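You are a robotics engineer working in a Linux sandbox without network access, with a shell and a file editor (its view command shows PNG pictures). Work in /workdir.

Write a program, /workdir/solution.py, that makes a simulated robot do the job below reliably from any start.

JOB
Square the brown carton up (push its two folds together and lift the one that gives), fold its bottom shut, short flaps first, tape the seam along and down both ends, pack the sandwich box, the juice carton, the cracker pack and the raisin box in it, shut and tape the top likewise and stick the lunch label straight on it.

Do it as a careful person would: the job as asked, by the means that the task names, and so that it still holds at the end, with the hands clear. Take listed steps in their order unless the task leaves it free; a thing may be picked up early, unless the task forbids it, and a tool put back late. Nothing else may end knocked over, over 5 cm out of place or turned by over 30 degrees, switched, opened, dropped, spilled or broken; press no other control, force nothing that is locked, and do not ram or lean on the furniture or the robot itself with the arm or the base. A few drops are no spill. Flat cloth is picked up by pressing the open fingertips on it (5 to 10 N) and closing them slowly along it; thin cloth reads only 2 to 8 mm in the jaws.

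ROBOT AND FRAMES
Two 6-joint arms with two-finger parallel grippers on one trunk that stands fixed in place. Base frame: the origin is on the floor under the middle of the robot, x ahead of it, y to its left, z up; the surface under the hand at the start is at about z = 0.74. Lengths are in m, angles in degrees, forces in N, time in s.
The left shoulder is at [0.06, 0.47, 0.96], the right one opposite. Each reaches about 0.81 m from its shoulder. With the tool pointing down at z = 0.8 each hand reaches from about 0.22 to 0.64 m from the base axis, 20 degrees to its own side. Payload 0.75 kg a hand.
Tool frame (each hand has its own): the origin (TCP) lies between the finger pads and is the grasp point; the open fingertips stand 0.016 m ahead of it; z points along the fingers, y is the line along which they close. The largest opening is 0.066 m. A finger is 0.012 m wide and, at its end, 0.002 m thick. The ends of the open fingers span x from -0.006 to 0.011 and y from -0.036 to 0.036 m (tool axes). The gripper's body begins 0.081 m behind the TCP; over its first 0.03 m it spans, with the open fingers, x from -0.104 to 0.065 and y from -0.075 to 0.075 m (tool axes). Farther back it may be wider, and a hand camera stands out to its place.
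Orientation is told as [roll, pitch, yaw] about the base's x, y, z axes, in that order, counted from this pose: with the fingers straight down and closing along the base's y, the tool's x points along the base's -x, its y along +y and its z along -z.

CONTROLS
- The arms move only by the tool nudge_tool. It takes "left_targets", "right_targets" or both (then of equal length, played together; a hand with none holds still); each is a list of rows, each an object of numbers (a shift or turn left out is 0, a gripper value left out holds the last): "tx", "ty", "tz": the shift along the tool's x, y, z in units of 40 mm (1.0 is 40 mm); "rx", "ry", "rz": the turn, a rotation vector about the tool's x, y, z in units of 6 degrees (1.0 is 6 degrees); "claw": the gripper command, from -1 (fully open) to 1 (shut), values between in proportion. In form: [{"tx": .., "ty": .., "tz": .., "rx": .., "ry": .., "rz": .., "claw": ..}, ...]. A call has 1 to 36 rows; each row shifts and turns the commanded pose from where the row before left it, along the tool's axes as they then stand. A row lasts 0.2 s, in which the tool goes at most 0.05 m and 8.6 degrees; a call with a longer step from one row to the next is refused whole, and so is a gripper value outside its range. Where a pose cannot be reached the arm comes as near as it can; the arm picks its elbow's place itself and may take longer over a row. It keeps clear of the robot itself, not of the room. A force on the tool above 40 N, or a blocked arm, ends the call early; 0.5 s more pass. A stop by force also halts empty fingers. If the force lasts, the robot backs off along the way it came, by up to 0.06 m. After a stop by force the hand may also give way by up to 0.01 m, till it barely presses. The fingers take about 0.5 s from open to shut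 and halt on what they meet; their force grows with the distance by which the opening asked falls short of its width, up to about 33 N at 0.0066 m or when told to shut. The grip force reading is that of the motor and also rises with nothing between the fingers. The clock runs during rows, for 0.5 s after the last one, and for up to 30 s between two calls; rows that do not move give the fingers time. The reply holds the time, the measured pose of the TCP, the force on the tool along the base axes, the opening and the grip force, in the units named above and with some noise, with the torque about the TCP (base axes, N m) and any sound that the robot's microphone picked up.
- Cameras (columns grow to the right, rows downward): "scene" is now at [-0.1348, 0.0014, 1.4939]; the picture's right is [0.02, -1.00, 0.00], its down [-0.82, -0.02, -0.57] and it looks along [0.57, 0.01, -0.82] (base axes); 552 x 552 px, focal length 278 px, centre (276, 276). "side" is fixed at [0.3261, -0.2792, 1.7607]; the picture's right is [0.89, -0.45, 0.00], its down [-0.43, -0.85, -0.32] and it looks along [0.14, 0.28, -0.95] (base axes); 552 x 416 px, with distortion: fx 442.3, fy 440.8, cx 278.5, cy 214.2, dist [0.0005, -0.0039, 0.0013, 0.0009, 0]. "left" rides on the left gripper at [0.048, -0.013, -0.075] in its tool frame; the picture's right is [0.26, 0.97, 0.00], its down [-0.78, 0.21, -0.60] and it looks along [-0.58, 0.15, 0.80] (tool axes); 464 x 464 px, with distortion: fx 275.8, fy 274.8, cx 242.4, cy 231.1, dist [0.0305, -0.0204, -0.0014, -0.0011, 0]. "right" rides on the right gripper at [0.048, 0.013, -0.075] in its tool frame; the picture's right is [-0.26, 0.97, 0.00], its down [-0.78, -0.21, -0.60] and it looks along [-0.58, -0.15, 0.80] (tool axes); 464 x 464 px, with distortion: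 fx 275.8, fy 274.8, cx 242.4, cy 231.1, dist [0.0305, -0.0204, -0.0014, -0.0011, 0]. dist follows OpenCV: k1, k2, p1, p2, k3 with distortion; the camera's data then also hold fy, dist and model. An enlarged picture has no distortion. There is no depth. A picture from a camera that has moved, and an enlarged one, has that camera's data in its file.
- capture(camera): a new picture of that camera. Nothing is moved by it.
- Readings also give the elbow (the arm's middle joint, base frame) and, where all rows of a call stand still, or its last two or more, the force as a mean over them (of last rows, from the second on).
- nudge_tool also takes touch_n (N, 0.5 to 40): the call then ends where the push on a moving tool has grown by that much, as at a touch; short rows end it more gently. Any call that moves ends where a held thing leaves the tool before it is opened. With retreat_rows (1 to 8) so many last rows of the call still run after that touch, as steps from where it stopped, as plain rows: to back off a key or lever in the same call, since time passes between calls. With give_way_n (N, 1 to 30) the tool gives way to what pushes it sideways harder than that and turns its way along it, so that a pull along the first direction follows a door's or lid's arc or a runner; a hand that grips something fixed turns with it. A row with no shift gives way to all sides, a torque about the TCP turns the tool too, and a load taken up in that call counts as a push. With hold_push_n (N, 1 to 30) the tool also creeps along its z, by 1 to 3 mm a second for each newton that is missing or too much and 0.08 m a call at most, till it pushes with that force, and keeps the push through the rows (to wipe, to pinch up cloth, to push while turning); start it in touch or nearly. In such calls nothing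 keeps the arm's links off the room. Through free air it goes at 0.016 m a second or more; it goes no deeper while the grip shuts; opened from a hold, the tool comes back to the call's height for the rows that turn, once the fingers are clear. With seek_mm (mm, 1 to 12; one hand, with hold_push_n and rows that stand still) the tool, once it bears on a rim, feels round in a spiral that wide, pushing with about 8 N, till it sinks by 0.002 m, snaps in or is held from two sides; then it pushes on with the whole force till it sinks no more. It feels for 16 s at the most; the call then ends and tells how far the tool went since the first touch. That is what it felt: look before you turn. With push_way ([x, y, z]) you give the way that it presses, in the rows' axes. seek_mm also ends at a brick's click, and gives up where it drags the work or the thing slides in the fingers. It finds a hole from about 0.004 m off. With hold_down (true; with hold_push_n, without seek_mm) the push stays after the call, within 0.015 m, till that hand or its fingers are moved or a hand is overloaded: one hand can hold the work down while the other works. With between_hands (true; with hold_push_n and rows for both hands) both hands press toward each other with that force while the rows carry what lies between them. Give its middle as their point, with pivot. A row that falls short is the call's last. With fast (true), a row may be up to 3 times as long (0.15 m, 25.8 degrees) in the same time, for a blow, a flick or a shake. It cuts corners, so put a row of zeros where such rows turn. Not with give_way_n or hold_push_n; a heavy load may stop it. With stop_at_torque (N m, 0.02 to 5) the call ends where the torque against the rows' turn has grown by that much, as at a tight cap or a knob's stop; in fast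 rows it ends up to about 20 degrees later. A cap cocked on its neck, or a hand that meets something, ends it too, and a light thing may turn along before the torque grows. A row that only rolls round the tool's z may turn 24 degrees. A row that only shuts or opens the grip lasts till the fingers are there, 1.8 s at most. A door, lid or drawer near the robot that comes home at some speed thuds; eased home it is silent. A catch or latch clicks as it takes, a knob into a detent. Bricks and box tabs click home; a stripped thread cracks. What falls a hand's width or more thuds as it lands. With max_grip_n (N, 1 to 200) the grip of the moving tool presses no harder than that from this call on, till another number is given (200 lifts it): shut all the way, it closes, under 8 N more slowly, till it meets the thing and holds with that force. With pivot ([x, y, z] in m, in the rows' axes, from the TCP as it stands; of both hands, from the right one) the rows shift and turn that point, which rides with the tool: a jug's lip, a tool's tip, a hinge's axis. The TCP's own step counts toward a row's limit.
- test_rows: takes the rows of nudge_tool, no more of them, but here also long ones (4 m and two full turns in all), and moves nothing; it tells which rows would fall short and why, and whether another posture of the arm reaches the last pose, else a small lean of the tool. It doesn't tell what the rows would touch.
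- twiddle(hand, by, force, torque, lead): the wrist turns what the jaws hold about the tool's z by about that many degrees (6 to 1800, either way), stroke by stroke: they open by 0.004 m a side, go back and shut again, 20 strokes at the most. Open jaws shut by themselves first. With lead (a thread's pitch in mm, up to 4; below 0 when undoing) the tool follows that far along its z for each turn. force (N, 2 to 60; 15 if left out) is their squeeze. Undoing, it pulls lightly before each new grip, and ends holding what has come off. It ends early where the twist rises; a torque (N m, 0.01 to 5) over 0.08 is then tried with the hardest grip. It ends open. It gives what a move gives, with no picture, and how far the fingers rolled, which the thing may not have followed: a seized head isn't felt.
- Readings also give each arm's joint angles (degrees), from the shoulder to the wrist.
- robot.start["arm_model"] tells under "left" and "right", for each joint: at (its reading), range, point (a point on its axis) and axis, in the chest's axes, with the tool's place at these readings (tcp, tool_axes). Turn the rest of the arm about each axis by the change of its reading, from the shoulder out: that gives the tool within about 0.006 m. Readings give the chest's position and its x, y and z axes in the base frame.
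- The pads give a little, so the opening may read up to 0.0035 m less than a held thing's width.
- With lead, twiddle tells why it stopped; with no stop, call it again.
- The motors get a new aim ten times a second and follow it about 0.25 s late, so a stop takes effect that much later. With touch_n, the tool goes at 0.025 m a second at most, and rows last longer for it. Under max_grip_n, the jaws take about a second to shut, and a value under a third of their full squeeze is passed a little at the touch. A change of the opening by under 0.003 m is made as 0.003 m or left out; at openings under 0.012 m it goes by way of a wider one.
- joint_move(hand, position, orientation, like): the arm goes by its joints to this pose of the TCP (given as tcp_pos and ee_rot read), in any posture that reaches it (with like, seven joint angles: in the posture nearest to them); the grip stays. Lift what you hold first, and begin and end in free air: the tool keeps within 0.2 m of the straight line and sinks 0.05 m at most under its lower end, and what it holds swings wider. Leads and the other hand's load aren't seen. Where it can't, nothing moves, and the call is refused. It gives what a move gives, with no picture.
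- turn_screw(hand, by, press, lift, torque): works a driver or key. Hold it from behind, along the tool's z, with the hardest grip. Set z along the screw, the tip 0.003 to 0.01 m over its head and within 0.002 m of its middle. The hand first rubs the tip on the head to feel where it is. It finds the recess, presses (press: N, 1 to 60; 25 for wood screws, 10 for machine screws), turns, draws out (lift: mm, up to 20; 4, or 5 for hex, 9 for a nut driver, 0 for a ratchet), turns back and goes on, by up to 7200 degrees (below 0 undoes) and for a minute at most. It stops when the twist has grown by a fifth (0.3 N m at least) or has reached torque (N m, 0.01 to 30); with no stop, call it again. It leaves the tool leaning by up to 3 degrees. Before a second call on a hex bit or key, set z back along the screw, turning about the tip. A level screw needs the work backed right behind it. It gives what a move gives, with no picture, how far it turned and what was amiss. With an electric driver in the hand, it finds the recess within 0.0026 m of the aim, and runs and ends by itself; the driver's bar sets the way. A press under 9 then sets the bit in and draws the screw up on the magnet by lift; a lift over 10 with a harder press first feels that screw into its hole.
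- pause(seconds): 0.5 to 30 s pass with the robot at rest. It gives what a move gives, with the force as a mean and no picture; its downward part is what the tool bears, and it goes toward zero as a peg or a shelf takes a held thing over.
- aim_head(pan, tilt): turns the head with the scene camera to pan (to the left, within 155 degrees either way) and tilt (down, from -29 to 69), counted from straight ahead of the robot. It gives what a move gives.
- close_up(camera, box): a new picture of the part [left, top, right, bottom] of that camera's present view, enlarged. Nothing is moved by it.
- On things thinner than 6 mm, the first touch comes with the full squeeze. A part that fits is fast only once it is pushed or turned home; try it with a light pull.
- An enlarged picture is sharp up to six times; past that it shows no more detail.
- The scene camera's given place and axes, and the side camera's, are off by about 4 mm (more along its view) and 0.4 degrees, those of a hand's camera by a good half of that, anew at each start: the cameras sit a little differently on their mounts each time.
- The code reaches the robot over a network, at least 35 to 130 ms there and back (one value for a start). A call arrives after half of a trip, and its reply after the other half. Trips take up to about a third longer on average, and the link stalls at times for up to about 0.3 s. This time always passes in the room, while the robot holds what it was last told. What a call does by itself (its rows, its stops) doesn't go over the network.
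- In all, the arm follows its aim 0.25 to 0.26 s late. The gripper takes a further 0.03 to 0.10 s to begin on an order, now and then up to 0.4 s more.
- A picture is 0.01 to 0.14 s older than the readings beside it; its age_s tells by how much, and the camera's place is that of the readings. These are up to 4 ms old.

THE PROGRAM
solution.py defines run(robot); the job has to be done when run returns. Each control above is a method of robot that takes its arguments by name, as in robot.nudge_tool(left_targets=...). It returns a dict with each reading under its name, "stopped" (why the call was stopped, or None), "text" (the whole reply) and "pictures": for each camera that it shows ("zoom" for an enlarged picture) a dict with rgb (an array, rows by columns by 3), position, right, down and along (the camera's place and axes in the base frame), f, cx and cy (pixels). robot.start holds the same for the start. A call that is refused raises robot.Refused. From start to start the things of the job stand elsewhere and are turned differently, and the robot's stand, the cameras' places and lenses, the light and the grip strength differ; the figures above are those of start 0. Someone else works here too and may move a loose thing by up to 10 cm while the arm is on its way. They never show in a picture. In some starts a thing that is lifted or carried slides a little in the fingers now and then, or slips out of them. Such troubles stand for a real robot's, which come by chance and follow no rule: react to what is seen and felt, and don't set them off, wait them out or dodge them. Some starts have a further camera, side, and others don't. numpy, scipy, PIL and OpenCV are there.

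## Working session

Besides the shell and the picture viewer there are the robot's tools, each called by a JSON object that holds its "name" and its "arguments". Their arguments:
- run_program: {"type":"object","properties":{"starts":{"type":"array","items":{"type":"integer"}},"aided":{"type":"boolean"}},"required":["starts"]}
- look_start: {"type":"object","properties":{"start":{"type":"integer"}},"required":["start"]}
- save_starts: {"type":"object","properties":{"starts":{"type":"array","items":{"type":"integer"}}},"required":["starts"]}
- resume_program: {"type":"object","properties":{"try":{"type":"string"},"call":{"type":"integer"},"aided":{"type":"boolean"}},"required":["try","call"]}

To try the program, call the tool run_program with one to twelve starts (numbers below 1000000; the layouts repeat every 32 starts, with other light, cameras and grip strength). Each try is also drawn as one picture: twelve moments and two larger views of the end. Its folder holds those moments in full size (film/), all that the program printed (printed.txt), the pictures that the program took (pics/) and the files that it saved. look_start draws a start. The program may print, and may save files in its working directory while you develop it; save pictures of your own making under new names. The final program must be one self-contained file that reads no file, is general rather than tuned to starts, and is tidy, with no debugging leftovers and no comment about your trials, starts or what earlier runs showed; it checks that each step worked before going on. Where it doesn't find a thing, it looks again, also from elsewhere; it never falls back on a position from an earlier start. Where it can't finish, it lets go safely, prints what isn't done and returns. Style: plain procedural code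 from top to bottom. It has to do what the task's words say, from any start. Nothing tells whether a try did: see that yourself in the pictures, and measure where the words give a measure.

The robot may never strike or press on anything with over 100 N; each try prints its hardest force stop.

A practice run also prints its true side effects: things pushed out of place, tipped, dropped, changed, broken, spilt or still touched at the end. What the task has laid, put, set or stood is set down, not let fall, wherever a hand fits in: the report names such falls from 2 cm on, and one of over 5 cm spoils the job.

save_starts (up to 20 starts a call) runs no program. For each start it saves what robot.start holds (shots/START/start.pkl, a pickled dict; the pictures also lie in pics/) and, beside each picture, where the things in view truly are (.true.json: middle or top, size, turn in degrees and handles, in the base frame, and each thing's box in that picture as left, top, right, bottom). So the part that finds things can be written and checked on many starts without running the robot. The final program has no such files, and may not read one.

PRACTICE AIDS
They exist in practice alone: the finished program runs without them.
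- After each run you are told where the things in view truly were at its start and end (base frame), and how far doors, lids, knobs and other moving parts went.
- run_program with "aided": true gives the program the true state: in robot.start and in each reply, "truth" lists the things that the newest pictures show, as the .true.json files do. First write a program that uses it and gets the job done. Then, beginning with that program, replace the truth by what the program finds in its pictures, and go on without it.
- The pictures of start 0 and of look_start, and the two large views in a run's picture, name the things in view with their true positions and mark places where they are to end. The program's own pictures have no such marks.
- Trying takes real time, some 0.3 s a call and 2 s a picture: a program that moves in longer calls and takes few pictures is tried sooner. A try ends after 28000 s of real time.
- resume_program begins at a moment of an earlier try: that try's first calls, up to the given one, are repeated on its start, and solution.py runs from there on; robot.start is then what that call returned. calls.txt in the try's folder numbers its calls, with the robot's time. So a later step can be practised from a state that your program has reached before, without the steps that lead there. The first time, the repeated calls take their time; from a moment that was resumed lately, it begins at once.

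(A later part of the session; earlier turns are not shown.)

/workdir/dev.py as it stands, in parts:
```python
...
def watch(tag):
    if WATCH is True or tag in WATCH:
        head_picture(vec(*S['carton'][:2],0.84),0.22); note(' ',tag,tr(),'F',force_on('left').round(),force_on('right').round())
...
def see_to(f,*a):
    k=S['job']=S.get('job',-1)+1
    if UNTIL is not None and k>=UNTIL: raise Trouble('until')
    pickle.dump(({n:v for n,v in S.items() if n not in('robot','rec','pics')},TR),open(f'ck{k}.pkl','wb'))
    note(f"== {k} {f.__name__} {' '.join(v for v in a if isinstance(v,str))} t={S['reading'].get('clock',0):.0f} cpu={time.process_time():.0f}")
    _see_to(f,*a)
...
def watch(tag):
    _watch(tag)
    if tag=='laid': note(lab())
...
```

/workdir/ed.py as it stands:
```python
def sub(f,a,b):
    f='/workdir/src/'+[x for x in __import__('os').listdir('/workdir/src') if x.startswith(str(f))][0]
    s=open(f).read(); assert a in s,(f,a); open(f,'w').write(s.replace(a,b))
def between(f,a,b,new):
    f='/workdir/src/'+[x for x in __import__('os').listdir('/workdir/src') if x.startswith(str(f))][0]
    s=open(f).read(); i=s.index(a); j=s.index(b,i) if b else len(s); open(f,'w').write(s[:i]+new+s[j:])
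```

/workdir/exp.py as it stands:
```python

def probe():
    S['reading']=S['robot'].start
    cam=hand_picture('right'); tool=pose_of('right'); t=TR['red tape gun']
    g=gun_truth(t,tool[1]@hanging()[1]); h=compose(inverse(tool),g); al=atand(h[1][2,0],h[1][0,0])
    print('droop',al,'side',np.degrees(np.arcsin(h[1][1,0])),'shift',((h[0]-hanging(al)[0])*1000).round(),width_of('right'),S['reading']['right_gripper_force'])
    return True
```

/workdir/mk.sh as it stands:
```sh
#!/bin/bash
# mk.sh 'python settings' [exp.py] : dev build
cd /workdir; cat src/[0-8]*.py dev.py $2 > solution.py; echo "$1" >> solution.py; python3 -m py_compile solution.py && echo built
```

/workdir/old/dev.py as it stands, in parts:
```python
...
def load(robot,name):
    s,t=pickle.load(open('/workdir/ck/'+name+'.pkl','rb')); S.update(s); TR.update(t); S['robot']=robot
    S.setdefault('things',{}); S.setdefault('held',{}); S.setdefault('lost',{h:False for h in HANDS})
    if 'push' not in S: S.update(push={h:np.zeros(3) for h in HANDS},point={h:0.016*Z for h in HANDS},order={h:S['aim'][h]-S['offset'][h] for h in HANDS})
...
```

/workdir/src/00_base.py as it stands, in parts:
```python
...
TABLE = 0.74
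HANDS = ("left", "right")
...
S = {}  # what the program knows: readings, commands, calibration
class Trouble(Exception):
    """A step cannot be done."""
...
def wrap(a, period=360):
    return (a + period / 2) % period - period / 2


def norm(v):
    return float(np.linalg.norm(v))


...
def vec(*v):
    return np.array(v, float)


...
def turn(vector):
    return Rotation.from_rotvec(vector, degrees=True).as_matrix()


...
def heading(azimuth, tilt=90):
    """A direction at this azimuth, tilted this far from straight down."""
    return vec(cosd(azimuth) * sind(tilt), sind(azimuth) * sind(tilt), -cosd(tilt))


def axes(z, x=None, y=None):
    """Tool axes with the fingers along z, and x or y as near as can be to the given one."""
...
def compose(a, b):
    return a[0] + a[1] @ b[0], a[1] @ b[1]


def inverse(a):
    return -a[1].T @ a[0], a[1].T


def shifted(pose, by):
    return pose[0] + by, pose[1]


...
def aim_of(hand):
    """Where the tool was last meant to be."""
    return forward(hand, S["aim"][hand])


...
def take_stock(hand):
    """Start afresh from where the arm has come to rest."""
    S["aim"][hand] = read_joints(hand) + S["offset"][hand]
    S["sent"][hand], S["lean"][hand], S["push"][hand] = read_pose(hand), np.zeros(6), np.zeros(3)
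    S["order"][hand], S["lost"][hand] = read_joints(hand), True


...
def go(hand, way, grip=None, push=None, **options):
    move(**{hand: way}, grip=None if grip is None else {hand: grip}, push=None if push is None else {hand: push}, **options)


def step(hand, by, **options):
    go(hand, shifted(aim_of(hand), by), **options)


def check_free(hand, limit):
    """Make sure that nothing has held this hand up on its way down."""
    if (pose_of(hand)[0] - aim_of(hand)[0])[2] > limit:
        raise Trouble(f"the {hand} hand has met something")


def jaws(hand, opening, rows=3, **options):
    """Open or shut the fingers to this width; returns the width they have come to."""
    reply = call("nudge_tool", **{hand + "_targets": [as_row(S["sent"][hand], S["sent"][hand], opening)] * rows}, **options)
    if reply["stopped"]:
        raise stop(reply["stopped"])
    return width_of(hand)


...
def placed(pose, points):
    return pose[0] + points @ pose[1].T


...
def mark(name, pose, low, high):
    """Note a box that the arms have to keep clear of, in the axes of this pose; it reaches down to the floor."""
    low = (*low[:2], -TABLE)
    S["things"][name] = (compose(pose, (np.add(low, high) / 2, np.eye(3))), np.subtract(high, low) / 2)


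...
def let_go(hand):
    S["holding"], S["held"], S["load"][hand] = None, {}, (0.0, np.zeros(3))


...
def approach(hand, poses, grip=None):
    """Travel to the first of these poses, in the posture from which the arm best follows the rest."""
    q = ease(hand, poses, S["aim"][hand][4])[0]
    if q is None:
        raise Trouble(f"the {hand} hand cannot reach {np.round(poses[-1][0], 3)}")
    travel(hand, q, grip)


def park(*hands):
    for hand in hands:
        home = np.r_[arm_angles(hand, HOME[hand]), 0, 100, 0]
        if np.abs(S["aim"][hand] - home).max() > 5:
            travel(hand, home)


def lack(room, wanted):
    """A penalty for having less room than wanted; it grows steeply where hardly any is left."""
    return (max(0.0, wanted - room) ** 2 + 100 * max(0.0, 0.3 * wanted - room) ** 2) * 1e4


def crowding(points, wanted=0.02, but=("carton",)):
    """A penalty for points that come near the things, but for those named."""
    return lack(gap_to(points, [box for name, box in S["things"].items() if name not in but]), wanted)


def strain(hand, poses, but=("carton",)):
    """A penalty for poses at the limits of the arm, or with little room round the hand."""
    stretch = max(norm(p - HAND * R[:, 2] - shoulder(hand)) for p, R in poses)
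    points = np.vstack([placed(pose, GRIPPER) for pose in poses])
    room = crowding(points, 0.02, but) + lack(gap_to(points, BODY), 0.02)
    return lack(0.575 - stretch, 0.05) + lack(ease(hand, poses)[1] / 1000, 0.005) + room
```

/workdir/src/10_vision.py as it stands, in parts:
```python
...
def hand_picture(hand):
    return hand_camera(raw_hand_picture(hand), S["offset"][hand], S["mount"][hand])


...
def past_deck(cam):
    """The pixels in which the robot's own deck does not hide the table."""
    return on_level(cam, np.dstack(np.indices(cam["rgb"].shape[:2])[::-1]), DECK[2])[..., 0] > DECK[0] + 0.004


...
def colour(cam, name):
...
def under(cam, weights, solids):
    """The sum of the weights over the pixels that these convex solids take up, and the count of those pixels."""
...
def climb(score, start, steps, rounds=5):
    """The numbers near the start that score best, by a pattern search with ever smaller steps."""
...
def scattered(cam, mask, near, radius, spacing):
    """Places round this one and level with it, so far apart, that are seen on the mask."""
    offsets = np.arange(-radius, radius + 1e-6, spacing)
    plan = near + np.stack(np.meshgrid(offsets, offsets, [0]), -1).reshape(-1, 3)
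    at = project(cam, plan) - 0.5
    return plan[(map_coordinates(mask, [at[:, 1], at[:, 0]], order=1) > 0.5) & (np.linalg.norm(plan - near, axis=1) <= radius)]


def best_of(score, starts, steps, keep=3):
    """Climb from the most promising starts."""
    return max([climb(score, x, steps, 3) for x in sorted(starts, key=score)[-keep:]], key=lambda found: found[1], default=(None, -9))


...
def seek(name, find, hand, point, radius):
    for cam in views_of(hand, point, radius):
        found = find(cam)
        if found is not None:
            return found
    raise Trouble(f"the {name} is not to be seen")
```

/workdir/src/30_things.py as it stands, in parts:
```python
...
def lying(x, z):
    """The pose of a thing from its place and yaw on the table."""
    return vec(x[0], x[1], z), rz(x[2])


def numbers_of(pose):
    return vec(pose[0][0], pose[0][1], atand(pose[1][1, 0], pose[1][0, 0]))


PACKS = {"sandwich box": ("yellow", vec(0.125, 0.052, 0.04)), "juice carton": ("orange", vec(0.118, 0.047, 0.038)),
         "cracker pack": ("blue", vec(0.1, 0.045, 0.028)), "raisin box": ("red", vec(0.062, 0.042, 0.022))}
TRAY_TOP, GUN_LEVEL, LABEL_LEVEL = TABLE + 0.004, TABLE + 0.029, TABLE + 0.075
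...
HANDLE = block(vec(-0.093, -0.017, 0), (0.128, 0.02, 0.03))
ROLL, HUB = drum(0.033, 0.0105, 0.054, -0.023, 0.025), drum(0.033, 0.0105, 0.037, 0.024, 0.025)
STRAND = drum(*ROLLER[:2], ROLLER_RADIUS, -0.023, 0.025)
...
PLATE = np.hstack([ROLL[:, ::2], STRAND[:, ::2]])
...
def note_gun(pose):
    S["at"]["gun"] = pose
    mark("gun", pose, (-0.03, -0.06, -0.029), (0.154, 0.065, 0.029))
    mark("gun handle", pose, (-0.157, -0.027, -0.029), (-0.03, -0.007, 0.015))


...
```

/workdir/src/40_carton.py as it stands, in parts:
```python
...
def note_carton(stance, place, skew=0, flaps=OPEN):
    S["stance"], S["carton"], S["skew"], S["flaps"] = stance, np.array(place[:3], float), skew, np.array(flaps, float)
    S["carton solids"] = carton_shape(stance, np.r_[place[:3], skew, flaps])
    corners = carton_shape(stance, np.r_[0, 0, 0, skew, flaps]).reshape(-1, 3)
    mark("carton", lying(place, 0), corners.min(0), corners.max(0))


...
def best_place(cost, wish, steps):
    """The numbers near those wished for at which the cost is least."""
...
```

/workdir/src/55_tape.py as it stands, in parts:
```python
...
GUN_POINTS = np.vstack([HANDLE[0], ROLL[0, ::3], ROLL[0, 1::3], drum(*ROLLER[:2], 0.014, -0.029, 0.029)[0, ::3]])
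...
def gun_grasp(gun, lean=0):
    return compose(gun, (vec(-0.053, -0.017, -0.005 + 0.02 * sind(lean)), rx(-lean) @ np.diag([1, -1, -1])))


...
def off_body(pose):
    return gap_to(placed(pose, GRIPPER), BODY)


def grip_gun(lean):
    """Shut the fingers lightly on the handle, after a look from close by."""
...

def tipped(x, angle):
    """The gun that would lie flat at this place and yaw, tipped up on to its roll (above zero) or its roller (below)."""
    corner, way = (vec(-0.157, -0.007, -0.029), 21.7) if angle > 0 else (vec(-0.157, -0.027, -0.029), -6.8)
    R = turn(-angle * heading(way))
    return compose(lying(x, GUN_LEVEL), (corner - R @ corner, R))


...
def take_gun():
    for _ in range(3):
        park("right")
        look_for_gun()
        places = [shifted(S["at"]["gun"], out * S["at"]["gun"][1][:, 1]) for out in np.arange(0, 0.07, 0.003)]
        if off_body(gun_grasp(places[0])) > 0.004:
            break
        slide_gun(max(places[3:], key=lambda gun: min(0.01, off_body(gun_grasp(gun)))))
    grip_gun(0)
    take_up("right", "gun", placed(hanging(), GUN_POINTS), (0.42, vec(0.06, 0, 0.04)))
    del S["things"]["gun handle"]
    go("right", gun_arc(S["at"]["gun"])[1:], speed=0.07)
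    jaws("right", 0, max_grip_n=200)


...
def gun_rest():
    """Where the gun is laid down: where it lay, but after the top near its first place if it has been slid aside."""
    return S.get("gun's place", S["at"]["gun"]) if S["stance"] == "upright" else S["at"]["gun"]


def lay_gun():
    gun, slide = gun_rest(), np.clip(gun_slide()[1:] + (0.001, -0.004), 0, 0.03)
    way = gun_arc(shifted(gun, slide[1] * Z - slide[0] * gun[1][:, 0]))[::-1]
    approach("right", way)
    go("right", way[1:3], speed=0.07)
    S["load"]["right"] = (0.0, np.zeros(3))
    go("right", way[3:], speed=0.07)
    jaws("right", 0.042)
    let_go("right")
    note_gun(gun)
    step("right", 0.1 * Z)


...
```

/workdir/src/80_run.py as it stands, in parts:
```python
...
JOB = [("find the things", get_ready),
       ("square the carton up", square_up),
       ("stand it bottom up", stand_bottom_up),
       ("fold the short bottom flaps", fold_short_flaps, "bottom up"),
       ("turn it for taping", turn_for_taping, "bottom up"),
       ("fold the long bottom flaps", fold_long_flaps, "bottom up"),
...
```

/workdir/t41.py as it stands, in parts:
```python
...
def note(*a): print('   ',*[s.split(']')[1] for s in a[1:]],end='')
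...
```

```bash
cd /workdir && cat > _e.py <<'EOF'
from ed import *
between(55,'def tipped(x, angle):','    for _ in range(3):\n        park("right")','''def tipped(x):
    """The gun that would lie flat at this place and yaw, tipped up by an angle on to its roll (above zero) or its roller (below)."""
    corner, way = (vec(-0.157, -0.007, -0.029), 21.7) if x[3] > 0 else (vec(-0.157, -0.027, -0.029), -6.8)
    R = turn(-x[3] * heading(way))
    return compose(lying(x, GUN_LEVEL), (corner - R @ corner, R))


def gun_match(cam):
    """A function that tells what area of red and of tape a tipped gun accounts for in this picture."""
    red, tape = ((colour(cam, name) - 0.4) * past_deck(cam) for name in ("red", "tape"))
    pixel = (norm(S["at"]["gun"][0] - cam["position"]) / cam["f"]) ** 2

    def match(x):
        gun = tipped(x)
        hub_shown = (cam["position"] - gun[0]) @ gun[1][:, 2] > 0
        face = HUB if hub_shown else PLATE
        parts = (red, HANDLE, 1), (red, face, hub_shown), (tape, np.concatenate([ROLL, STRAND, face]), 1), (tape, face, -1)
        return pixel * sum(sign * under(cam, weights, placed(gun, solids))[0] for weights, solids, sign in parts)

    return match


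def find_fallen_gun(cam):
    """The numbers of the gun, be it flat or on either edge."""
    handles, match, fits = scattered(cam, colour(cam, "red"), S["at"]["gun"][0], 0.28, 0.02), gun_match(cam), []
    for angle in (0, 90, -90):
        offsets = [(placed(tipped((0, 0, yaw, angle)), HANDLE[0].mean(0)), yaw) for yaw in range(-180, 180, 15)]
        fits.append(best_of(match, [vec(*(p - offset)[:2], yaw, angle) for p in handles for offset, yaw in offsets], (0.008, 0.008, 4, 0)))
    note("fallen", *[f"{x} {value * 1e6:.0f}" for x, value in fits])
    x, area = max(fits, key=lambda fit: fit[1])
    return x if area > 0.004 else None


def tipping_way(x):
    """The hand on the roll of a gun that stands on an edge, and on its way as it tips the gun over."""
    gun = tipped(x)
    grasp = placed(gun, vec(0.033, 0.0105, -0.002)) + 0.04 * Z, axes(-Z, x=gun[1][:, 0])
    return [compose(compose(tipped(x * (1, 1, 1, part)), inverse(gun)), grasp) for part in (1, 0.85, 0.7, 0.55)]


def right_gun():
    """If the gun has fallen on an edge, slide it by its roll to a free place and tip it over on to its plate."""
    def cost(goal):
        points = np.vstack([placed(tipped(at), GUN_POINTS) for at in ((x + goal) / 2, goal, goal * (1, 1, 1, 0))])
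        room = crowding(points, 0.015, own) + lack(points[:, 0].min() - S["edge"], 0.01)
        return room + strain("right", tipping_way(goal)[::3], own) + lack(off_body(gun_grasp(lying(goal, GUN_LEVEL))), 0.015)

    x, own = seek("tape gun", find_fallen_gun, "right", S["at"]["gun"][0], 0.3), ("gun", "gun handle")
    if x[3] == 0:
        return
    mark("gun", lying(numbers_of(tipped(x)), TABLE), (-0.16, -0.03), (0.13, 0.03, 0.16))
    approach("right", [shifted(tipping_way(x)[0], up * Z) for up in (0.11, 0)], grip=0.066)
    go("right", shifted(tipping_way(x)[0], 0.07 * Z))
    seen_close, area = climb(gun_match(hand_picture("right")), x, (0.004, 0.004, 2, 0))
    note("edge", x, seen_close, area * 1e6, tipped(seen_close)[0], TR.get("red tape gun"))
    if norm(tipped(seen_close)[0] - tipped(x)[0]) > 0.025 or area < 0.002:
        raise Trouble("the tape gun has been moved")
    x, home = seen_close, numbers_of(S["gun's home"])
    goal = best_place(cost, vec(home[0], home[1], x[2] + wrap(home[2] - x[2]), x[3]), (0.015, 0.015, 8, 0))
    go("right", shifted(tipping_way(x)[0], 0.045 * Z), least=3)
    go("right", tipping_way(x)[0], speed=0.04)
    check_free("right", 0.009)
    width = jaws("right", 0, 6, max_grip_n=20)
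    note("roll width", width)
    if not 0.04 < width < 0.062:
        raise Trouble("the fingers have missed the tape gun's roll")
    go("right", [shifted(tipping_way(x + (goal - x) * t)[0], 0.004 * Z) for t in np.linspace(0, 1, 5)], speed=0.05, spin=15)
    go("right", tipping_way(goal), speed=0.05, spin=20)
    watch("tipped")
    jaws("right", 0.066, max_grip_n=200)
    note_gun(lying(goal, GUN_LEVEL))
    step("right", -0.05 * aim_of("right")[1][:, 2], speed=0.04)
    step("right", 0.07 * Z)


def take_gun():
    if "gun's home" in S:
        right_gun()
''')
sub(55,'''    grip_gun(0)
''','''    grip_gun(0)
    S.setdefault("gun's home", S["at"]["gun"])
''')
sub(55,'''    """Where the gun is laid down: where it lay, but after the top near its first place if it has been slid aside."""
    return S.get("gun's place", S["at"]["gun"]) if S["stance"] == "upright" else S["at"]["gun"]
''','''    """Where the gun is laid down: where it was lifted from, but after the top near its first place if it has been slid aside."""
    home = S.get("gun's home", S["at"]["gun"])
    return S.get("gun's place", home) if S["stance"] == "upright" else home
''')
sub(55,'''    let_go("right")
    note_gun(gun)
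''','''    let_go("right")
    note_gun(gun)
    del S["gun's home"]
''')
EOF
python3 _e.py && grep -n "gun_rest\|gun's place" src/*.py && ./mk.sh "WATCH=();UNTIL=1"
```

```text
src/50_shut.py:65:    cost += lack(room_for_gun(gun_rest(), carton), 0.015)
src/55_tape.py:73:    if room_for_gun((p, R), carton) < 0.015 and "gun's place" not in S:
src/55_tape.py:78:        S["gun's place"] = p + (aside[0] - p) * min(1, 0.035 / norm(aside[0] - p)), aside[1]
src/55_tape.py:207:def gun_rest():
src/55_tape.py:210:    return S.get("gun's place", home) if S["stance"] == "upright" else home
src/55_tape.py:214:    gun, slide = gun_rest(), np.clip(gun_slide()[1:] + (0.001, -0.004), 0, 0.03)
built
```

{"name": "run_program", "arguments": {"starts": [7020], "aided": true}}

```text
start 7020: the program ran to its end; ended at 106 s after 56 calls; force stops 0; side effects: none; picture: runs/114_start7020/film.png
truly, at the start (base frame, m): brown carton middle [0.436, 0.093, 0.742], turned -92.0 degrees; sandwich box middle [0.323, 0.487, 0.764], turned 45.0 degrees; brown carton inside top [0.391, 0.094, 0.819], turned -92.0 degrees; juice carton middle [0.378, 0.431, 0.763], turned 45.0 degrees; cracker pack middle [0.429, 0.379, 0.758], turned 45.0 degrees; raisin box middle [0.478, 0.329, 0.755], turned 45.0 degrees; lunch label middle [0.448, -0.251, 0.815], turned -96.0 degrees; cane basket middle [0.545, -0.478, 0.76], turned -90.0 degrees; red napkin middle [0.573, -0.495, 0.765], its own corners [[0.52, -0.403, 0.746], [0.52, -0.548, 0.747], [0.6, -0.587, 0.789], [0.634, -0.407, 0.746]], 35% lying open; lunch tray middle [0.399, 0.41, 0.745], turned 45.0 degrees; red tape gun middle [0.315, -0.28, 0.769], turned -92.0 degrees; label feeder middle [0.474, -0.254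, 0.777], turned -96.0 degrees; brown carton left bottom flap middle [0.352, 0.125, 0.748], turned to 0.0 degrees (shut 90.0, open 0.0); brown carton left wall middle [0.437, 0.123, 0.748], turned to 2.0 degrees (shut 90.0, open 0.0); brown carton left top flap middle [0.522, 0.12, 0.748], turned to 0.0 degrees (shut 90.0, open 0.0); brown carton front bottom flap middle [0.347, 0.095, 0.742], turned to 0.0 degrees (shut 90.0, open 0.0)
truly, at the end (base frame, m): brown carton middle [0.436, 0.093, 0.742], turned -92.0 degrees; sandwich box middle [0.323, 0.487, 0.764], turned 45.0 degrees; brown carton inside top [0.391, 0.094, 0.819], turned -92.0 degrees; juice carton middle [0.378, 0.431, 0.763], turned 45.0 degrees; cracker pack middle [0.429, 0.379, 0.758], turned 45.0 degrees; raisin box middle [0.478, 0.329, 0.755], turned 45.0 degrees; lunch label middle [0.448, -0.251, 0.815], turned -96.0 degrees; red tape gun middle [0.315, -0.28, 0.769], turned -92.0 degrees; lunch tray middle [0.399, 0.41, 0.745], turned 45.0 degrees; label feeder middle [0.474, -0.254, 0.777], turned -96.0 degrees
truly, parts that move: brown carton left bottom flap turns from 90 (shut) to 0 (open) degrees: 0 at the start, 0 to 0 on the way, 0 at the end; brown carton left wall turns from 90 (shut) to 0 (open) degrees: 2 at the start, 2 to 2 on the way, 2 at the end; brown carton left top flap turns from 90 (shut) to 0 (open) degrees: 0 at the start, 0 to 0 on the way, 0 at the end; brown carton front bottom flap turns from 90 (shut) to 0 (open) degrees: 0 at the start, 0 to 0 on the way, 0 at the end; brown carton back bottom flap turns from 90 (shut) to 0 (open) degrees: 0.5 at the start, 0.5 to 0.5 on the way, 0.5 at the end; brown carton back wall turns from 90 (shut) to 0 (open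) degrees: 178 at the start, 178 to 178 on the way, 178 at the end; brown carton front top flap turns from 90 (shut) to 0 (open) degrees: 0 at the start, 0 to 0 on the way, 0 at the end; brown carton back top flap turns from 90 (shut) to 0 (open) degrees: 0 at the start, 0 to 0 on the way, 0 at the end
Stopped, since until. Not done: square the carton up; stand it bottom up; fold the short bottom flaps; turn it for taping; fold the long bottom flaps; tape the bottom; lay it on its end; stand it upright; pack the sandwich box; pack the juice carton; pack the cracker pack; pack the raisin box; fold the short top flaps; turn it for taping; fold the long top flaps; tape the top; stick the label on
```

```bash
cd /workdir && cat > exp.py <<'EOF'
_begin2=begin
def begin(robot):
    _begin2(robot)
    s,t=pickle.load(open('/workdir/runs/114_start7020/ck1.pkl','rb')) if os.path.exists('/workdir/runs/114_start7020/ck1.pkl') else pickle.load(open('/workdir/v/cal7020.pkl','rb'))
    S.update(s); S['reading']=robot.start; S['job']=15
    for h in HANDS: take_stock(h)
    for n in PACKS: S['things'].pop(n,None)
    note_carton('upright',vec(0.332,-0.058,-35),0,(88,88,52,52))
    S["gun's home"]=S['at']['gun']; del S['things']['gun'], S['things']['gun handle']
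    del JOB[:16]
EOF
ls runs/114_start7020; grep -n "UNTIL" dev.py
```

```text
calls.txt
ck0.pkl
film
film.png
log.txt
pics
printed.txt
rec.pkl
solution.py
9:_log=[]; TR={}; RESUME=None; UNTIL=None; WATCH=('down','laid')
68:    if UNTIL is not None and k>=UNTIL: raise Trouble('until')
87:    if UNTIL is None or S['job']<UNTIL: _withdraw()
```

```bash
cd /workdir && python3 - <<'EOF'
s=open('dev.py').read()
a="    if UNTIL is not None and k>=UNTIL: raise Trouble('until')\n"
b="    pickle.dump(({n:v for n,v in S.items() if n not in('robot','rec','pics')},TR),open(f'ck{k}.pkl','wb'))\n"
open('dev.py','w').write(s.replace(a+b,b+a))
EOF
sed -i "s#114_start7020#115_start7020#g" exp.py; ./mk.sh "WATCH=();UNTIL=1"
```

```text
built
```

{"name": "run_program", "arguments": {"starts": [7020], "aided": true}}

```text
start 7020: the program ran to its end; ended at 106 s after 56 calls; force stops 0; side effects: none; picture: runs/115_start7020/film.png
truly, at the start (base frame, m): brown carton middle [0.436, 0.093, 0.742], turned -92.0 degrees; sandwich box middle [0.323, 0.487, 0.764], turned 45.0 degrees; brown carton inside top [0.391, 0.094, 0.819], turned -92.0 degrees; juice carton middle [0.378, 0.431, 0.763], turned 45.0 degrees; cracker pack middle [0.429, 0.379, 0.758], turned 45.0 degrees; raisin box middle [0.478, 0.329, 0.755], turned 45.0 degrees; lunch label middle [0.448, -0.251, 0.815], turned -96.0 degrees; cane basket middle [0.545, -0.478, 0.76], turned -90.0 degrees; red napkin middle [0.573, -0.495, 0.765], its own corners [[0.52, -0.403, 0.746], [0.52, -0.548, 0.747], [0.6, -0.587, 0.789], [0.634, -0.407, 0.746]], 35% lying open; lunch tray middle [0.399, 0.41, 0.745], turned 45.0 degrees; red tape gun middle [0.315, -0.28, 0.769], turned -92.0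 degrees; label feeder middle [0.474, -0.254, 0.777], turned -96.0 degrees; brown carton left bottom flap middle [0.352, 0.125, 0.748], turned to 0.0 degrees (shut 90.0, open 0.0); brown carton left wall middle [0.437, 0.123, 0.748], turned to 2.0 degrees (shut 90.0, open 0.0); brown carton left top flap middle [0.522, 0.12, 0.748], turned to 0.0 degrees (shut 90.0, open 0.0); brown carton front bottom flap middle [0.347, 0.095, 0.742], turned to 0.0 degrees (shut 90.0, open 0.0)
truly, at the end (base frame, m): brown carton middle [0.436, 0.093, 0.742], turned -92.0 degrees; sandwich box middle [0.323, 0.487, 0.764], turned 45.0 degrees; brown carton inside top [0.391, 0.094, 0.819], turned -92.0 degrees; juice carton middle [0.378, 0.431, 0.763], turned 45.0 degrees; cracker pack middle [0.429, 0.379, 0.758], turned 45.0 degrees; raisin box middle [0.478, 0.329, 0.755], turned 45.0 degrees; lunch label middle [0.448, -0.251, 0.815], turned -96.0 degrees; red tape gun middle [0.315, -0.28, 0.769], turned -92.0 degrees; lunch tray middle [0.399, 0.41, 0.745], turned 45.0 degrees; label feeder middle [0.474, -0.254, 0.777], turned -96.0 degrees
truly, parts that move: brown carton left bottom flap turns from 90 (shut) to 0 (open) degrees: 0 at the start, 0 to 0 on the way, 0 at the end; brown carton left wall turns from 90 (shut) to 0 (open) degrees: 2 at the start, 2 to 2 on the way, 2 at the end; brown carton left top flap turns from 90 (shut) to 0 (open) degrees: 0 at the start, 0 to 0 on the way, 0 at the end; brown carton front bottom flap turns from 90 (shut) to 0 (open) degrees: 0 at the start, 0 to 0 on the way, 0 at the end; brown carton back bottom flap turns from 90 (shut) to 0 (open) degrees: 0.5 at the start, 0.5 to 0.5 on the way, 0.5 at the end; brown carton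 back wall turns from 90 (shut) to 0 (open) degrees: 178 at the start, 178 to 178 on the way, 178 at the end; brown carton front top flap turns from 90 (shut) to 0 (open) degrees: 0 at the start, 0 to 0 on the way, 0 at the end; brown carton back top flap turns from 90 (shut) to 0 (open) degrees: 0 at the start, 0 to 0 on the way, 0 at the end
Stopped, since until. Not done: square the carton up; stand it bottom up; fold the short bottom flaps; turn it for taping; fold the long bottom flaps; tape the bottom; lay it on its end; stand it upright; pack the sandwich box; pack the juice carton; pack the cracker pack; pack the raisin box; fold the short top flaps; turn it for taping; fold the long top flaps; tape the top; stick the label on
```

```bash
cd /workdir && ls runs/115_start7020 && ./mk.sh "WATCH=('tipped',)" exp.py
```

```text
calls.txt
ck0.pkl
ck1.pkl
film
film.png
log.txt
pics
printed.txt
rec.pkl
solution.py
built
```

{"name": "resume_program", "arguments": {"try": "113_start7020", "call": 450, "aided": true}}

```text
start 7020: the program ran to its end; ended at 1441 s after 250 calls; force stops 1, the hardest at 60 N; side effects: none; picture: runs/116_start7020/film.png
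truly, at the start (base frame, m): brown carton middle [0.436, 0.093, 0.742], turned -92.0 degrees; sandwich box middle [0.323, 0.487, 0.764], turned 45.0 degrees; brown carton inside top [0.391, 0.094, 0.819], turned -92.0 degrees; juice carton middle [0.378, 0.431, 0.763], turned 45.0 degrees; cracker pack middle [0.429, 0.379, 0.758], turned 45.0 degrees; raisin box middle [0.478, 0.329, 0.755], turned 45.0 degrees; lunch label middle [0.448, -0.251, 0.815], turned -96.0 degrees; cane basket middle [0.545, -0.478, 0.76], turned -90.0 degrees; red napkin middle [0.573, -0.495, 0.765], its own corners [[0.52, -0.403, 0.746], [0.52, -0.548, 0.747], [0.6, -0.587, 0.789], [0.634, -0.407, 0.746]], 35% lying open; lunch tray middle [0.399, 0.41, 0.745], turned 45.0 degrees; red tape gun middle [0.315, -0.28, 0.769], turned -92.0 degrees; label feeder middle [0.474, -0.254, 0.777], turned -96.0 degrees; brown carton left bottom flap middle [0.352, 0.125, 0.748], turned to 0.0 degrees (shut 90.0, open 0.0); brown carton left wall middle [0.437, 0.123, 0.748], turned to 2.0 degrees (shut 90.0, open 0.0); brown carton left top flap middle [0.522, 0.12, 0.748], turned to 0.0 degrees (shut 90.0, open 0.0); brown carton front bottom flap middle [0.347, 0.095, 0.742], turned to 0.0 degrees (shut 90.0, open 0.0)
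truly, at the end (base frame, m): brown carton middle [0.379, 0.006, 0.792], turned -36.0 degrees; sandwich box middle [0.285, -0.014, 0.767], turned 52.0 degrees; brown carton inside top [0.334, -0.057, 0.748], turned -36.0 degrees; juice carton middle [0.388, -0.088, 0.766], turned 53.0 degrees; cracker pack middle [0.343, -0.048, 0.757], turned 54.0 degrees; raisin box middle [0.354, -0.035, 0.782], turned 53.0 degrees; lunch label middle [0.448, -0.251, 0.815], turned -96.0 degrees; red tape gun middle [0.256, -0.199, 0.789], turned -63.0 degrees; lunch tray middle [0.399, 0.41, 0.745], turned 45.0 degrees; brown carton back top flap middle [0.31, -0.097, 0.867], turned to 52.0 degrees (shut 90.0, open 0.0); brown carton back wall middle [0.293, -0.122, 0.792], turned to 92.0 degrees (shut 90.0, open 0.0); label feeder middle [0.474, -0.254, 0.777], turned -96.0 degrees; brown carton right top flap middle [0.391, -0.099, 0.84], turned to 88.6 degrees (shut 90.0, open 0.0)
truly, parts that move: brown carton left bottom flap turns from 90 (shut) to 0 (open) degrees: 0 at the start, 0 to 133.2 on the way, 89.7 at the end; brown carton left wall turns from 90 (shut) to 0 (open) degrees: 2 at the start, 2 to 135 on the way, 88 at the end; brown carton left top flap turns from 90 (shut) to 0 (open) degrees: 0 at the start, 0 to 126.2 on the way, 88.6 at the end; brown carton front bottom flap turns from 90 (shut) to 0 (open) degrees: 0 at the start, -2.1 to 90.3 on the way, 90 at the end; brown carton back bottom flap turns from 90 (shut) to 0 (open) degrees: 0.5 at the start, 0.4 to 90.4 on the way, 90 at the end; brown carton back wall turns from 90 (shut) to 0 (open) degrees: 178 at the start, 45 to 178 on the way, 92 at the end; brown carton front top flap turns from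 90 (shut) to 0 (open) degrees: 0 at the start, -0.1 to 90.3 on the way, 52.6 at the end; brown carton back top flap turns from 90 (shut) to 0 (open) degrees: 0 at the start, -6.2 to 90.3 on the way, 52 at the end
Starting the step anew, since a move was cut short (stopped in row 3 (right hand): the force on the tool passed its limit at 60 N (the readings are from after the stop)).
Starting the step anew, since a move was cut short (out of reach).
Starting the step anew, since a move was cut short (out of reach).
Starting the step anew, since a move was cut short (out of reach).
Starting the step anew, since a move was cut short (out of reach).
Starting the step anew, since a move was cut short (out of reach).
Starting the step anew, since a move was cut short (out of reach).
Starting the step anew, since a move was cut short (out of reach).
Starting the step anew, since a move was cut short (out of reach).
Starting the step anew, since a move was cut short (out of reach).
Starting the step anew, since a move was cut short (out of reach).
Starting the step anew, since a move was cut short (out of reach).
Stopped, since a move was cut short (out of reach). Not done: tape the top; stick the label on
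```

```bash
cd /workdir && head -40 runs/116_start7020/log.txt | cut -c1-420; ls runs/116_start7020/pics | grep png | sort -n | tail -n +1 | head -0; ls runs/116_start7020/pics | grep png | sort -n | awk -F_ '$1>502' | head -20 | tr '\n' ' '; sed -n 451,475p runs/116_start7020/calls.txt | tr '\n' ';'
```

```text
[56] == 16 tape_seam upright t=885 cpu=1
[57] seen upright [ 0.337 -0.058] [-35  -2  88  89  53  54] 0.000 | m[ 0.334 -0.059  0.792] y-35.0 t90 btf=52 rtf=89
[57] here 246.000
[57] place [  0.34  -0.04 -28.  ] 4.900
[57] place [0.    0.004] 0.050
[66] STOP stopped in row 3 (right hand): the force on the tool passed its limit at 60 N (the readings are from after the stop); the commande
[66] TROUBLE a move was cut short (stopped in row 3 (right hand): the force on the tool passed its limit at 60 N (the readings are from after the stop))
[79] seen upright [ 0.338 -0.056] [-36  -2  88  89  52  54] 0.000 | m[ 0.336 -0.058  0.792] y-36.0 t90 btf=52 rtf=89
[79] here 284.517
[79] place [  0.34  -0.04 -28.  ] 4.900
[79] place [-0.004  0.   ] 0.030
[86] right hand out of reach, approached as far as the arm can: row 3 (row 3: the arm would meet the robot's body; short by 0.018 m and 0.0 degrees)
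[86] TROUBLE a move was cut short (out of reach)
[99] seen upright [ 0.338 -0.056] [-36  -2  88  89  52  54] 0.000 | m[ 0.336 -0.058  0.792] y-36.0 t90 btf=52 rtf=89
[99] here 284.517
[99] place [  0.34  -0.04 -28.  ] 4.900
[99] place [-0.004  0.   ] 0.030
[106] right hand out of reach, approached as far as the arm can: row 3 (row 3: the arm would meet the robot's body; short by 0.019 m and 0.0 degrees)
[106] TROUBLE a move was cut short (out of reach)
[119] seen upright [ 0.338 -0.056] [-36  -2  88  89  52  54] 0.000 | m[ 0.336 -0.058  0.792] y-36.0 t90 btf=52 rtf=89
[119] here 284.517
[119] place [  0.34  -0.04 -28.  ] 4.900
[119] place [-0.004  0.   ] 0.030
[126] right hand out of reach, approached as far as the arm can: row 3 (row 3: the arm would meet the robot's body; short by 0.019 m and 0.0 degrees)
[126] TROUBLE a move was cut short (out of reach)
[139] seen upright [ 0.338 -0.056] [-36  -2  88  89  52  54] 0.000 | m[ 0.336 -0.058  0.792] y-36.0 t90 btf=52 rtf=89
[139] here 284.517
[139] place [  0.34  -0.04 -28.  ] 4.900
[139] place [-0.004  0.   ] 0.030
[146] right hand out of reach, approached as far as the arm can: row 3 (row 3: the arm would meet the robot's body; short by 0.019 m and 0.0 degrees)
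[146] TROUBLE a move was cut short (out of reach)
[159] seen upright [ 0.338 -0.056] [-36  -2  88  89  52  54] 0.000 | m[ 0.336 -0.058  0.792] y-36.0 t90 btf=52 rtf=89
[159] here 284.517
[159] place [  0.34  -0.04 -28.  ] 4.900
[159] place [-0.004  0.   ] 0.030
[166] right hand out of reach, approached as far as the arm can: row 3 (row 3: the arm would meet the robot's body; short by 0.02 m and 0.0 degrees)
[166] TROUBLE a move was cut short (out of reach)
[179] seen upright [ 0.338 -0.056] [-36  -2  88  89  52  54] 0.000 | m[ 0.336 -0.058  0.792] y-36.0 t90 btf=52 rtf=89
[179] here 284.517
[179] place [  0.34  -0.04 -28.  ] 4.900
504_zoom.png 526_zoom.png 547_zoom.png 568_zoom.png 589_zoom.png 610_zoom.png 631_zoom.png 651_zoom.png 672_zoom.png 693_zoom.png 713_zoom.png 734_zoom.png 451 885.3 s close_up;452 887.8 s joint_move;453 890.9 s nudge_tool;454 892.6 s joint_move;455 896.8 s nudge_tool;456 897.6 s joint_move;457 900.9 s nudge_tool;458 902.5 s joint_move;459 906.1 s nudge_tool;460 907.3 s nudge_tool;461 908.1 s joint_move;462 909.5 s nudge_tool;463 911.1 s nudge_tool;464 912.0 s joint_move;465 913.3 s nudge_tool;466 914.9 s nudge_tool;467 918.6 s nudge_tool;468 920.4 s joint_move;469 923.5 s nudge_tool;470 926.8 s nudge_tool;471 928.5 s joint_move;472 931.6 s nudge_tool;473 931.7 s close_up;474 936.5 s nudge_tool;475 938.2 s joint_move;
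```

```bash
cd /workdir && sed -n 1,59p src/50_shut.py; grep -n "def clamping" -A95 src/45_square.py; ls runs/116_start7020/film
```

```text
# ------------------------------------------------------------------ folding


def on_short_flap(carton, hand, angle, gap=0.0055):
    """The shut fingertips on the outside of this hand's short flap, folded so far."""
    s, lean = -SIDE[hand], np.interp(angle, (0, 90, 145), (35, 27, 18))
    point = vec(-0.105 * s, 0.006, SHORT_RIM + 0.0015) + ry(s * angle) @ vec(-gap * s, 0, 0.06)
    return compose(carton, tip_at(point, axes(vec(s * sind(lean), 0.08, -cosd(lean)), x=-Y)))


def creasing_ways(carton, most):
    return {h: [on_short_flap(carton, h, 0, 0.035)] + [on_short_flap(carton, h, a) for a in np.linspace(0, most, 5)] for h in HANDS}


def creasing_cost(carton, most):
    """How hard it is to fold the short flaps here, and then to take the carton by its near flap."""
    return strains(creasing_ways(carton, most)) + strain("right", [compose(carton, NEAR_FLAP[1])])


def fold_short_flaps(stance):
    carton = see_standing(stance, -90)
    if min(S["flaps"][:2]) > 62:
        return True
    most = 130 if stance == "upright" else 140
    for h, way in creasing_ways(carton, most).items():
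        approach(h, way, grip=0)
    confirm_carton()
    move(*[[on_short_flap(carton, h, a) for a in range(0, most + 1, 10)] for h in HANDS], speed=0.07)
    call("pause", seconds=13)
    watch("creasing")
    move(*[[on_short_flap(carton, h, a, 0.012) for a in range(most - 10, 40, -15)] for h in HANDS], speed=0.08)
    move(*[shifted(aim_of(h), 0.05 * Z + 0.03 * SIDE[h] * carton[1][:, 0]) for h in HANDS])
    S["flaps"][:2] = 78


def on_long_flap(carton, hand, angle):
    """The side of the shut fingers on the edge of this hand's long flap, folded so far."""
    s, lean = -SIDE[hand], np.interp(angle, (30, 70, 88), (91, 76, 66))
    R = axes(vec(0, -s * sind(lean), -cosd(lean)), x=s * Z)
    edge = vec(-0.02 * s, 0.075 * s, LONG_RIM) + rx(s * angle) @ vec(0, 0.004 * s, 0.076)
    return compose(carton, (edge - R @ vec(-0.0096 * s, 0, 0.002), R))


def on_both_short_flaps(carton, height):
    return compose(carton, tip_at(vec(0, -0.015, LONG_RIM + height), axes(0.36 * Y - Z, x=Y - 0.17 * X)))


def across_seam(carton, along, across, height=0.0):
    """The left hand's shut fingers lying on the long flaps."""
    R = axes(heading(-72, 71), x=Z)
    return compose(carton, (vec(along, across, LONG_RIM + 0.003 + height) - R @ vec(-0.006, 0, 0.016), R))


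def taping_cost(x, level):
    """How hard it is to fold the long flaps, to tape them and to do the next step with the carton here."""
    carton, held = lying(x, level), hanging()
    cost = cramped(x, 0.055) + strains({h: [on_long_flap(carton, h, a) for a in (0, 45, 88)] for h in HANDS})
184:def clamping(hand, roll, gap=0.0):
185-    """The open fingertips on a wall, in axes whose x runs from the left hand to the right one."""
186-    s, up = -SIDE[hand], rx(roll[3]) @ Z
187-    return tip_at(roll[1] - s * (roll[0] + gap) * X, axes(s * cosd(9) * X - sind(9) * up, x=-up))
188-
189-
190-def clamp_ways(frames, roll):
191-    """The hands' ways as they close in on the carton, take it through these frames and draw back."""
192-    gaps = [0.015] + [0] * len(frames) + [0.02]
193-    return {h: [compose(frame, clamping(h, roll, gap)) for frame, gap in zip(frames[:1] + frames + frames[-1:], gaps)] for h in HANDS}
194-
195-
196-def rolled(start, end, roll):
197-    """The frames of a carton that is lifted, has its near side turned up and is set down."""
198-    frames = [start]
199-    for t in np.linspace(0, 1, 7):
200-        p, R = blend(start, end, t)
201-        frames.append((vec(p[0], p[1], roll[2]), R @ rx(-90 * t)))
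202-    return frames + [(end[0] - 0.004 * Z, end[1] @ rx(-90))]
203-
204-
205-def carry_carton(frames, roll):
206-    ways, a, b = clamp_ways(frames, roll), frames[0][1][:, 0], frames[-1][1][:, 0]
207-    for h in HANDS:
208-        approach(h, [shifted(ways[h][0], 0.1 * Z + 0.01 * SIDE[h] * a)] + ways[h], grip=0.066)
209-    move(*[way[0] for way in ways.values()])
210-    confirm_carton()
211-    move(*[way[1] for way in ways.values()], speed=0.04)
212-    move(*[way[1] for way in ways.values()], push={"left": 10 * a, "right": -10 * a}, least=3)
213-    watch("clamped")
214-    move(*[way[2:-2] for way in ways.values()], speed=0.08, push={"left": 10 * b, "right": -10 * b})
215-    watch("rolled")
216-    move(*[way[-2] for way in ways.values()], speed=0.05)
217-    watch("set down")
218-    move(*[way[-1] for way in ways.values()], push={h: 0 * Z for h in HANDS}, speed=0.06)
219-    move(*[shifted(ways[h][-1], 0.13 * Z + 0.02 * SIDE[h] * b) for h in HANDS])
220-
221-
222-def stand_bottom_up():
223-    if see_carton("on its side", "bottom up") == "bottom up":
224-        return True
225-    if abs(S["skew"]) > 12:
226-        square_up()
227-        return False
228-    start = lying(moved_along(S["carton"], FIRST_ROLL[1][2] * sind(S["skew"])), ON_SIDE)
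229-
230-    def cost(x):
231-        carton = lying(x, ON_FLAPS)
232-        return cramped(x, 0.08) + strains(clamp_ways(rolled(start, carton, FIRST_ROLL), FIRST_ROLL)) + creasing_cost(carton, 140)
233-
234-    goal = best_place(cost, vec(max(0.365, S["edge"] + 0.085), -0.01, -90), (0.02, 0.02, 6))
235-    carry_carton(rolled(start, lying(goal, ON_FLAPS), FIRST_ROLL), FIRST_ROLL)
236-    note_carton("bottom up", goal)
237-
238-
239-LEFT_FLAP = tip_at(vec(0, 0.077, 0.0925), axes(-cosd(30) * Z - sind(30) * X, x=-X))
240-NEAR_FLAP = [tip_at(vec(0.01, -0.077, 0.096), axes(-cosd(lean) * Z - sind(lean) * X, x=X)) for lean in (11, 24)]
241-
242-
243-def righting_way(x, goal):
244-    """The left hand's way as it takes the carton by a long flap from lying on its end to standing upright."""
245-    corners, way = slab(vec(-END, -FLANK, -LID), 2 * END * X, 2 * FLANK * Y, (LID + TIP) * Z), []
246-    for t in np.linspace(0, 1, 9):
247-        p, R = blend(compose(lying(x, ON_END), TOWARD_ROBOT), lying(goal + (0, 0, 180), ON_BOTTOM), t)
248-        way.append(compose((vec(p[0], p[1], TABLE - (corners @ R[2]).min() + 0.012 * abs(sind(180 * t)) ** 0.5), R), LEFT_FLAP))
249-    return [compose(way[0], (-0.06 * Z, np.eye(3)))] + way
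250-
251-
252-def packing_place():
253-    return vec(max(0.36, S["edge"] + 0.085), 0, -105)
254-
255-
256-def lay_on_end():
257-    if see_carton("bottom up", "on its end") == "on its end":
258-        return True
259-    start = lying((*S["carton"][:2], wrap(S["carton"][2] + 20, 180) - 110), ON_FLAPS)
260-
261-    def cost(x):
262-        ways = clamp_ways(rolled(start, lying(x - (0, 0, 90), ON_END), SECOND_ROLL), SECOND_ROLL)
263-        return cramped(x - (0.03, 0, 0), 0.06) + strains(ways) + strain("left", righting_way(x, packing_place())[:5])
264-
265-    goal = best_place(cost, vec(max(0.425, S["edge"] + 0.11), 0, -10), (0.02, 0.02, 6))
266-    carry_carton(rolled(start, lying(goal - (0, 0, 90), ON_END), SECOND_ROLL), SECOND_ROLL)
267-    note_carton("on its end", goal)
268-
269-
270-def stand_upright():
271-    if see_carton("on its end", "upright") == "upright":
272-        return True
273-    x = S["carton"]
274-
275-    def cost(goal):
276-        carton = lying(goal, ON_BOTTOM)
277-        mark("carton", carton, (-END, -FLANK, 0), (END, FLANK, TIP))
278-        packing = sum(strain("left", stowing_way(lying(goal + (0, 0, 180), ON_BOTTOM), name)[::2])
279-                      + min(easiest_grasp(name, S["at"][name])[0], 25) for name in PACKS)
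00_0s.png
01_44s.png
02_96s.png
03_140s.png
04_235s.png
05_331s.png
06_511s.png
07_704s.png
08_885s.png
09_1041s.png
10_1287s.png
11_1441s.png
```

```bash
cd /workdir && for d in runs/09[4-9]_* runs/10[0-9]_* runs/11[0-3]_*; do grep -h "anew" $d/printed.txt | sed -E 's/Starting the step anew, since //; s/row [0-9]+/row N/; s/at [0-9]+ N/at N/' | sort -u; done | sort | uniq -c | sort -rn | cut -c1-150; ls -d runs/09[4-9]_* runs/10[0-9]_* runs/11[0-3]_* | wc -l; for d in runs/09[4-9]_* runs/10[0-9]_* runs/11[0-1]_*; do [ -f $d/log.txt ] && awk -v d=$d '/==/{j=$3} /has been moved/{print d, j, $0}' $d/log.txt | sed 's/TROUBLE//; s/has been moved//' ; done | awk '{print $2, $5,$6}' | sort | uniq -c
```

```text
      5 a move was cut short (stopped in row N (left hand): the held thing left the tool).
      4 the raisin box has been moved.
      4 the cracker pack has been moved.
      4 a move was cut short (stopped in row N (right hand): the held thing left the tool).
      3 a move was cut short (stopped in row N (left hand): the force on the tool passed its limit at N (the readings are from after the stop)).
      2 the juice carton is not to be seen.
      2 a move was cut short (stopped in row N (right hand): the force on the tool passed its limit at N (the readings are from after the stop)).
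      1 the tape gun is not to be seen.
      1 the tape gun has been moved.
      1 the right hand has met something.
      1 the left hand has met something.
      1 the left hand cannot reach [0.711 0.306 0.781].
      1 the left hand cannot reach [0.694 0.377 0.778].
      1 the juice carton has been moved.
      1 the carton is not to be seen on its side.
      1 the carton has come up flat.
      1 a move was cut short (out of reach).
      1 a finger has slipped off its fold.
75
      2 10 juice carton
      4 11 cracker pack
      2 12 raisin box
```

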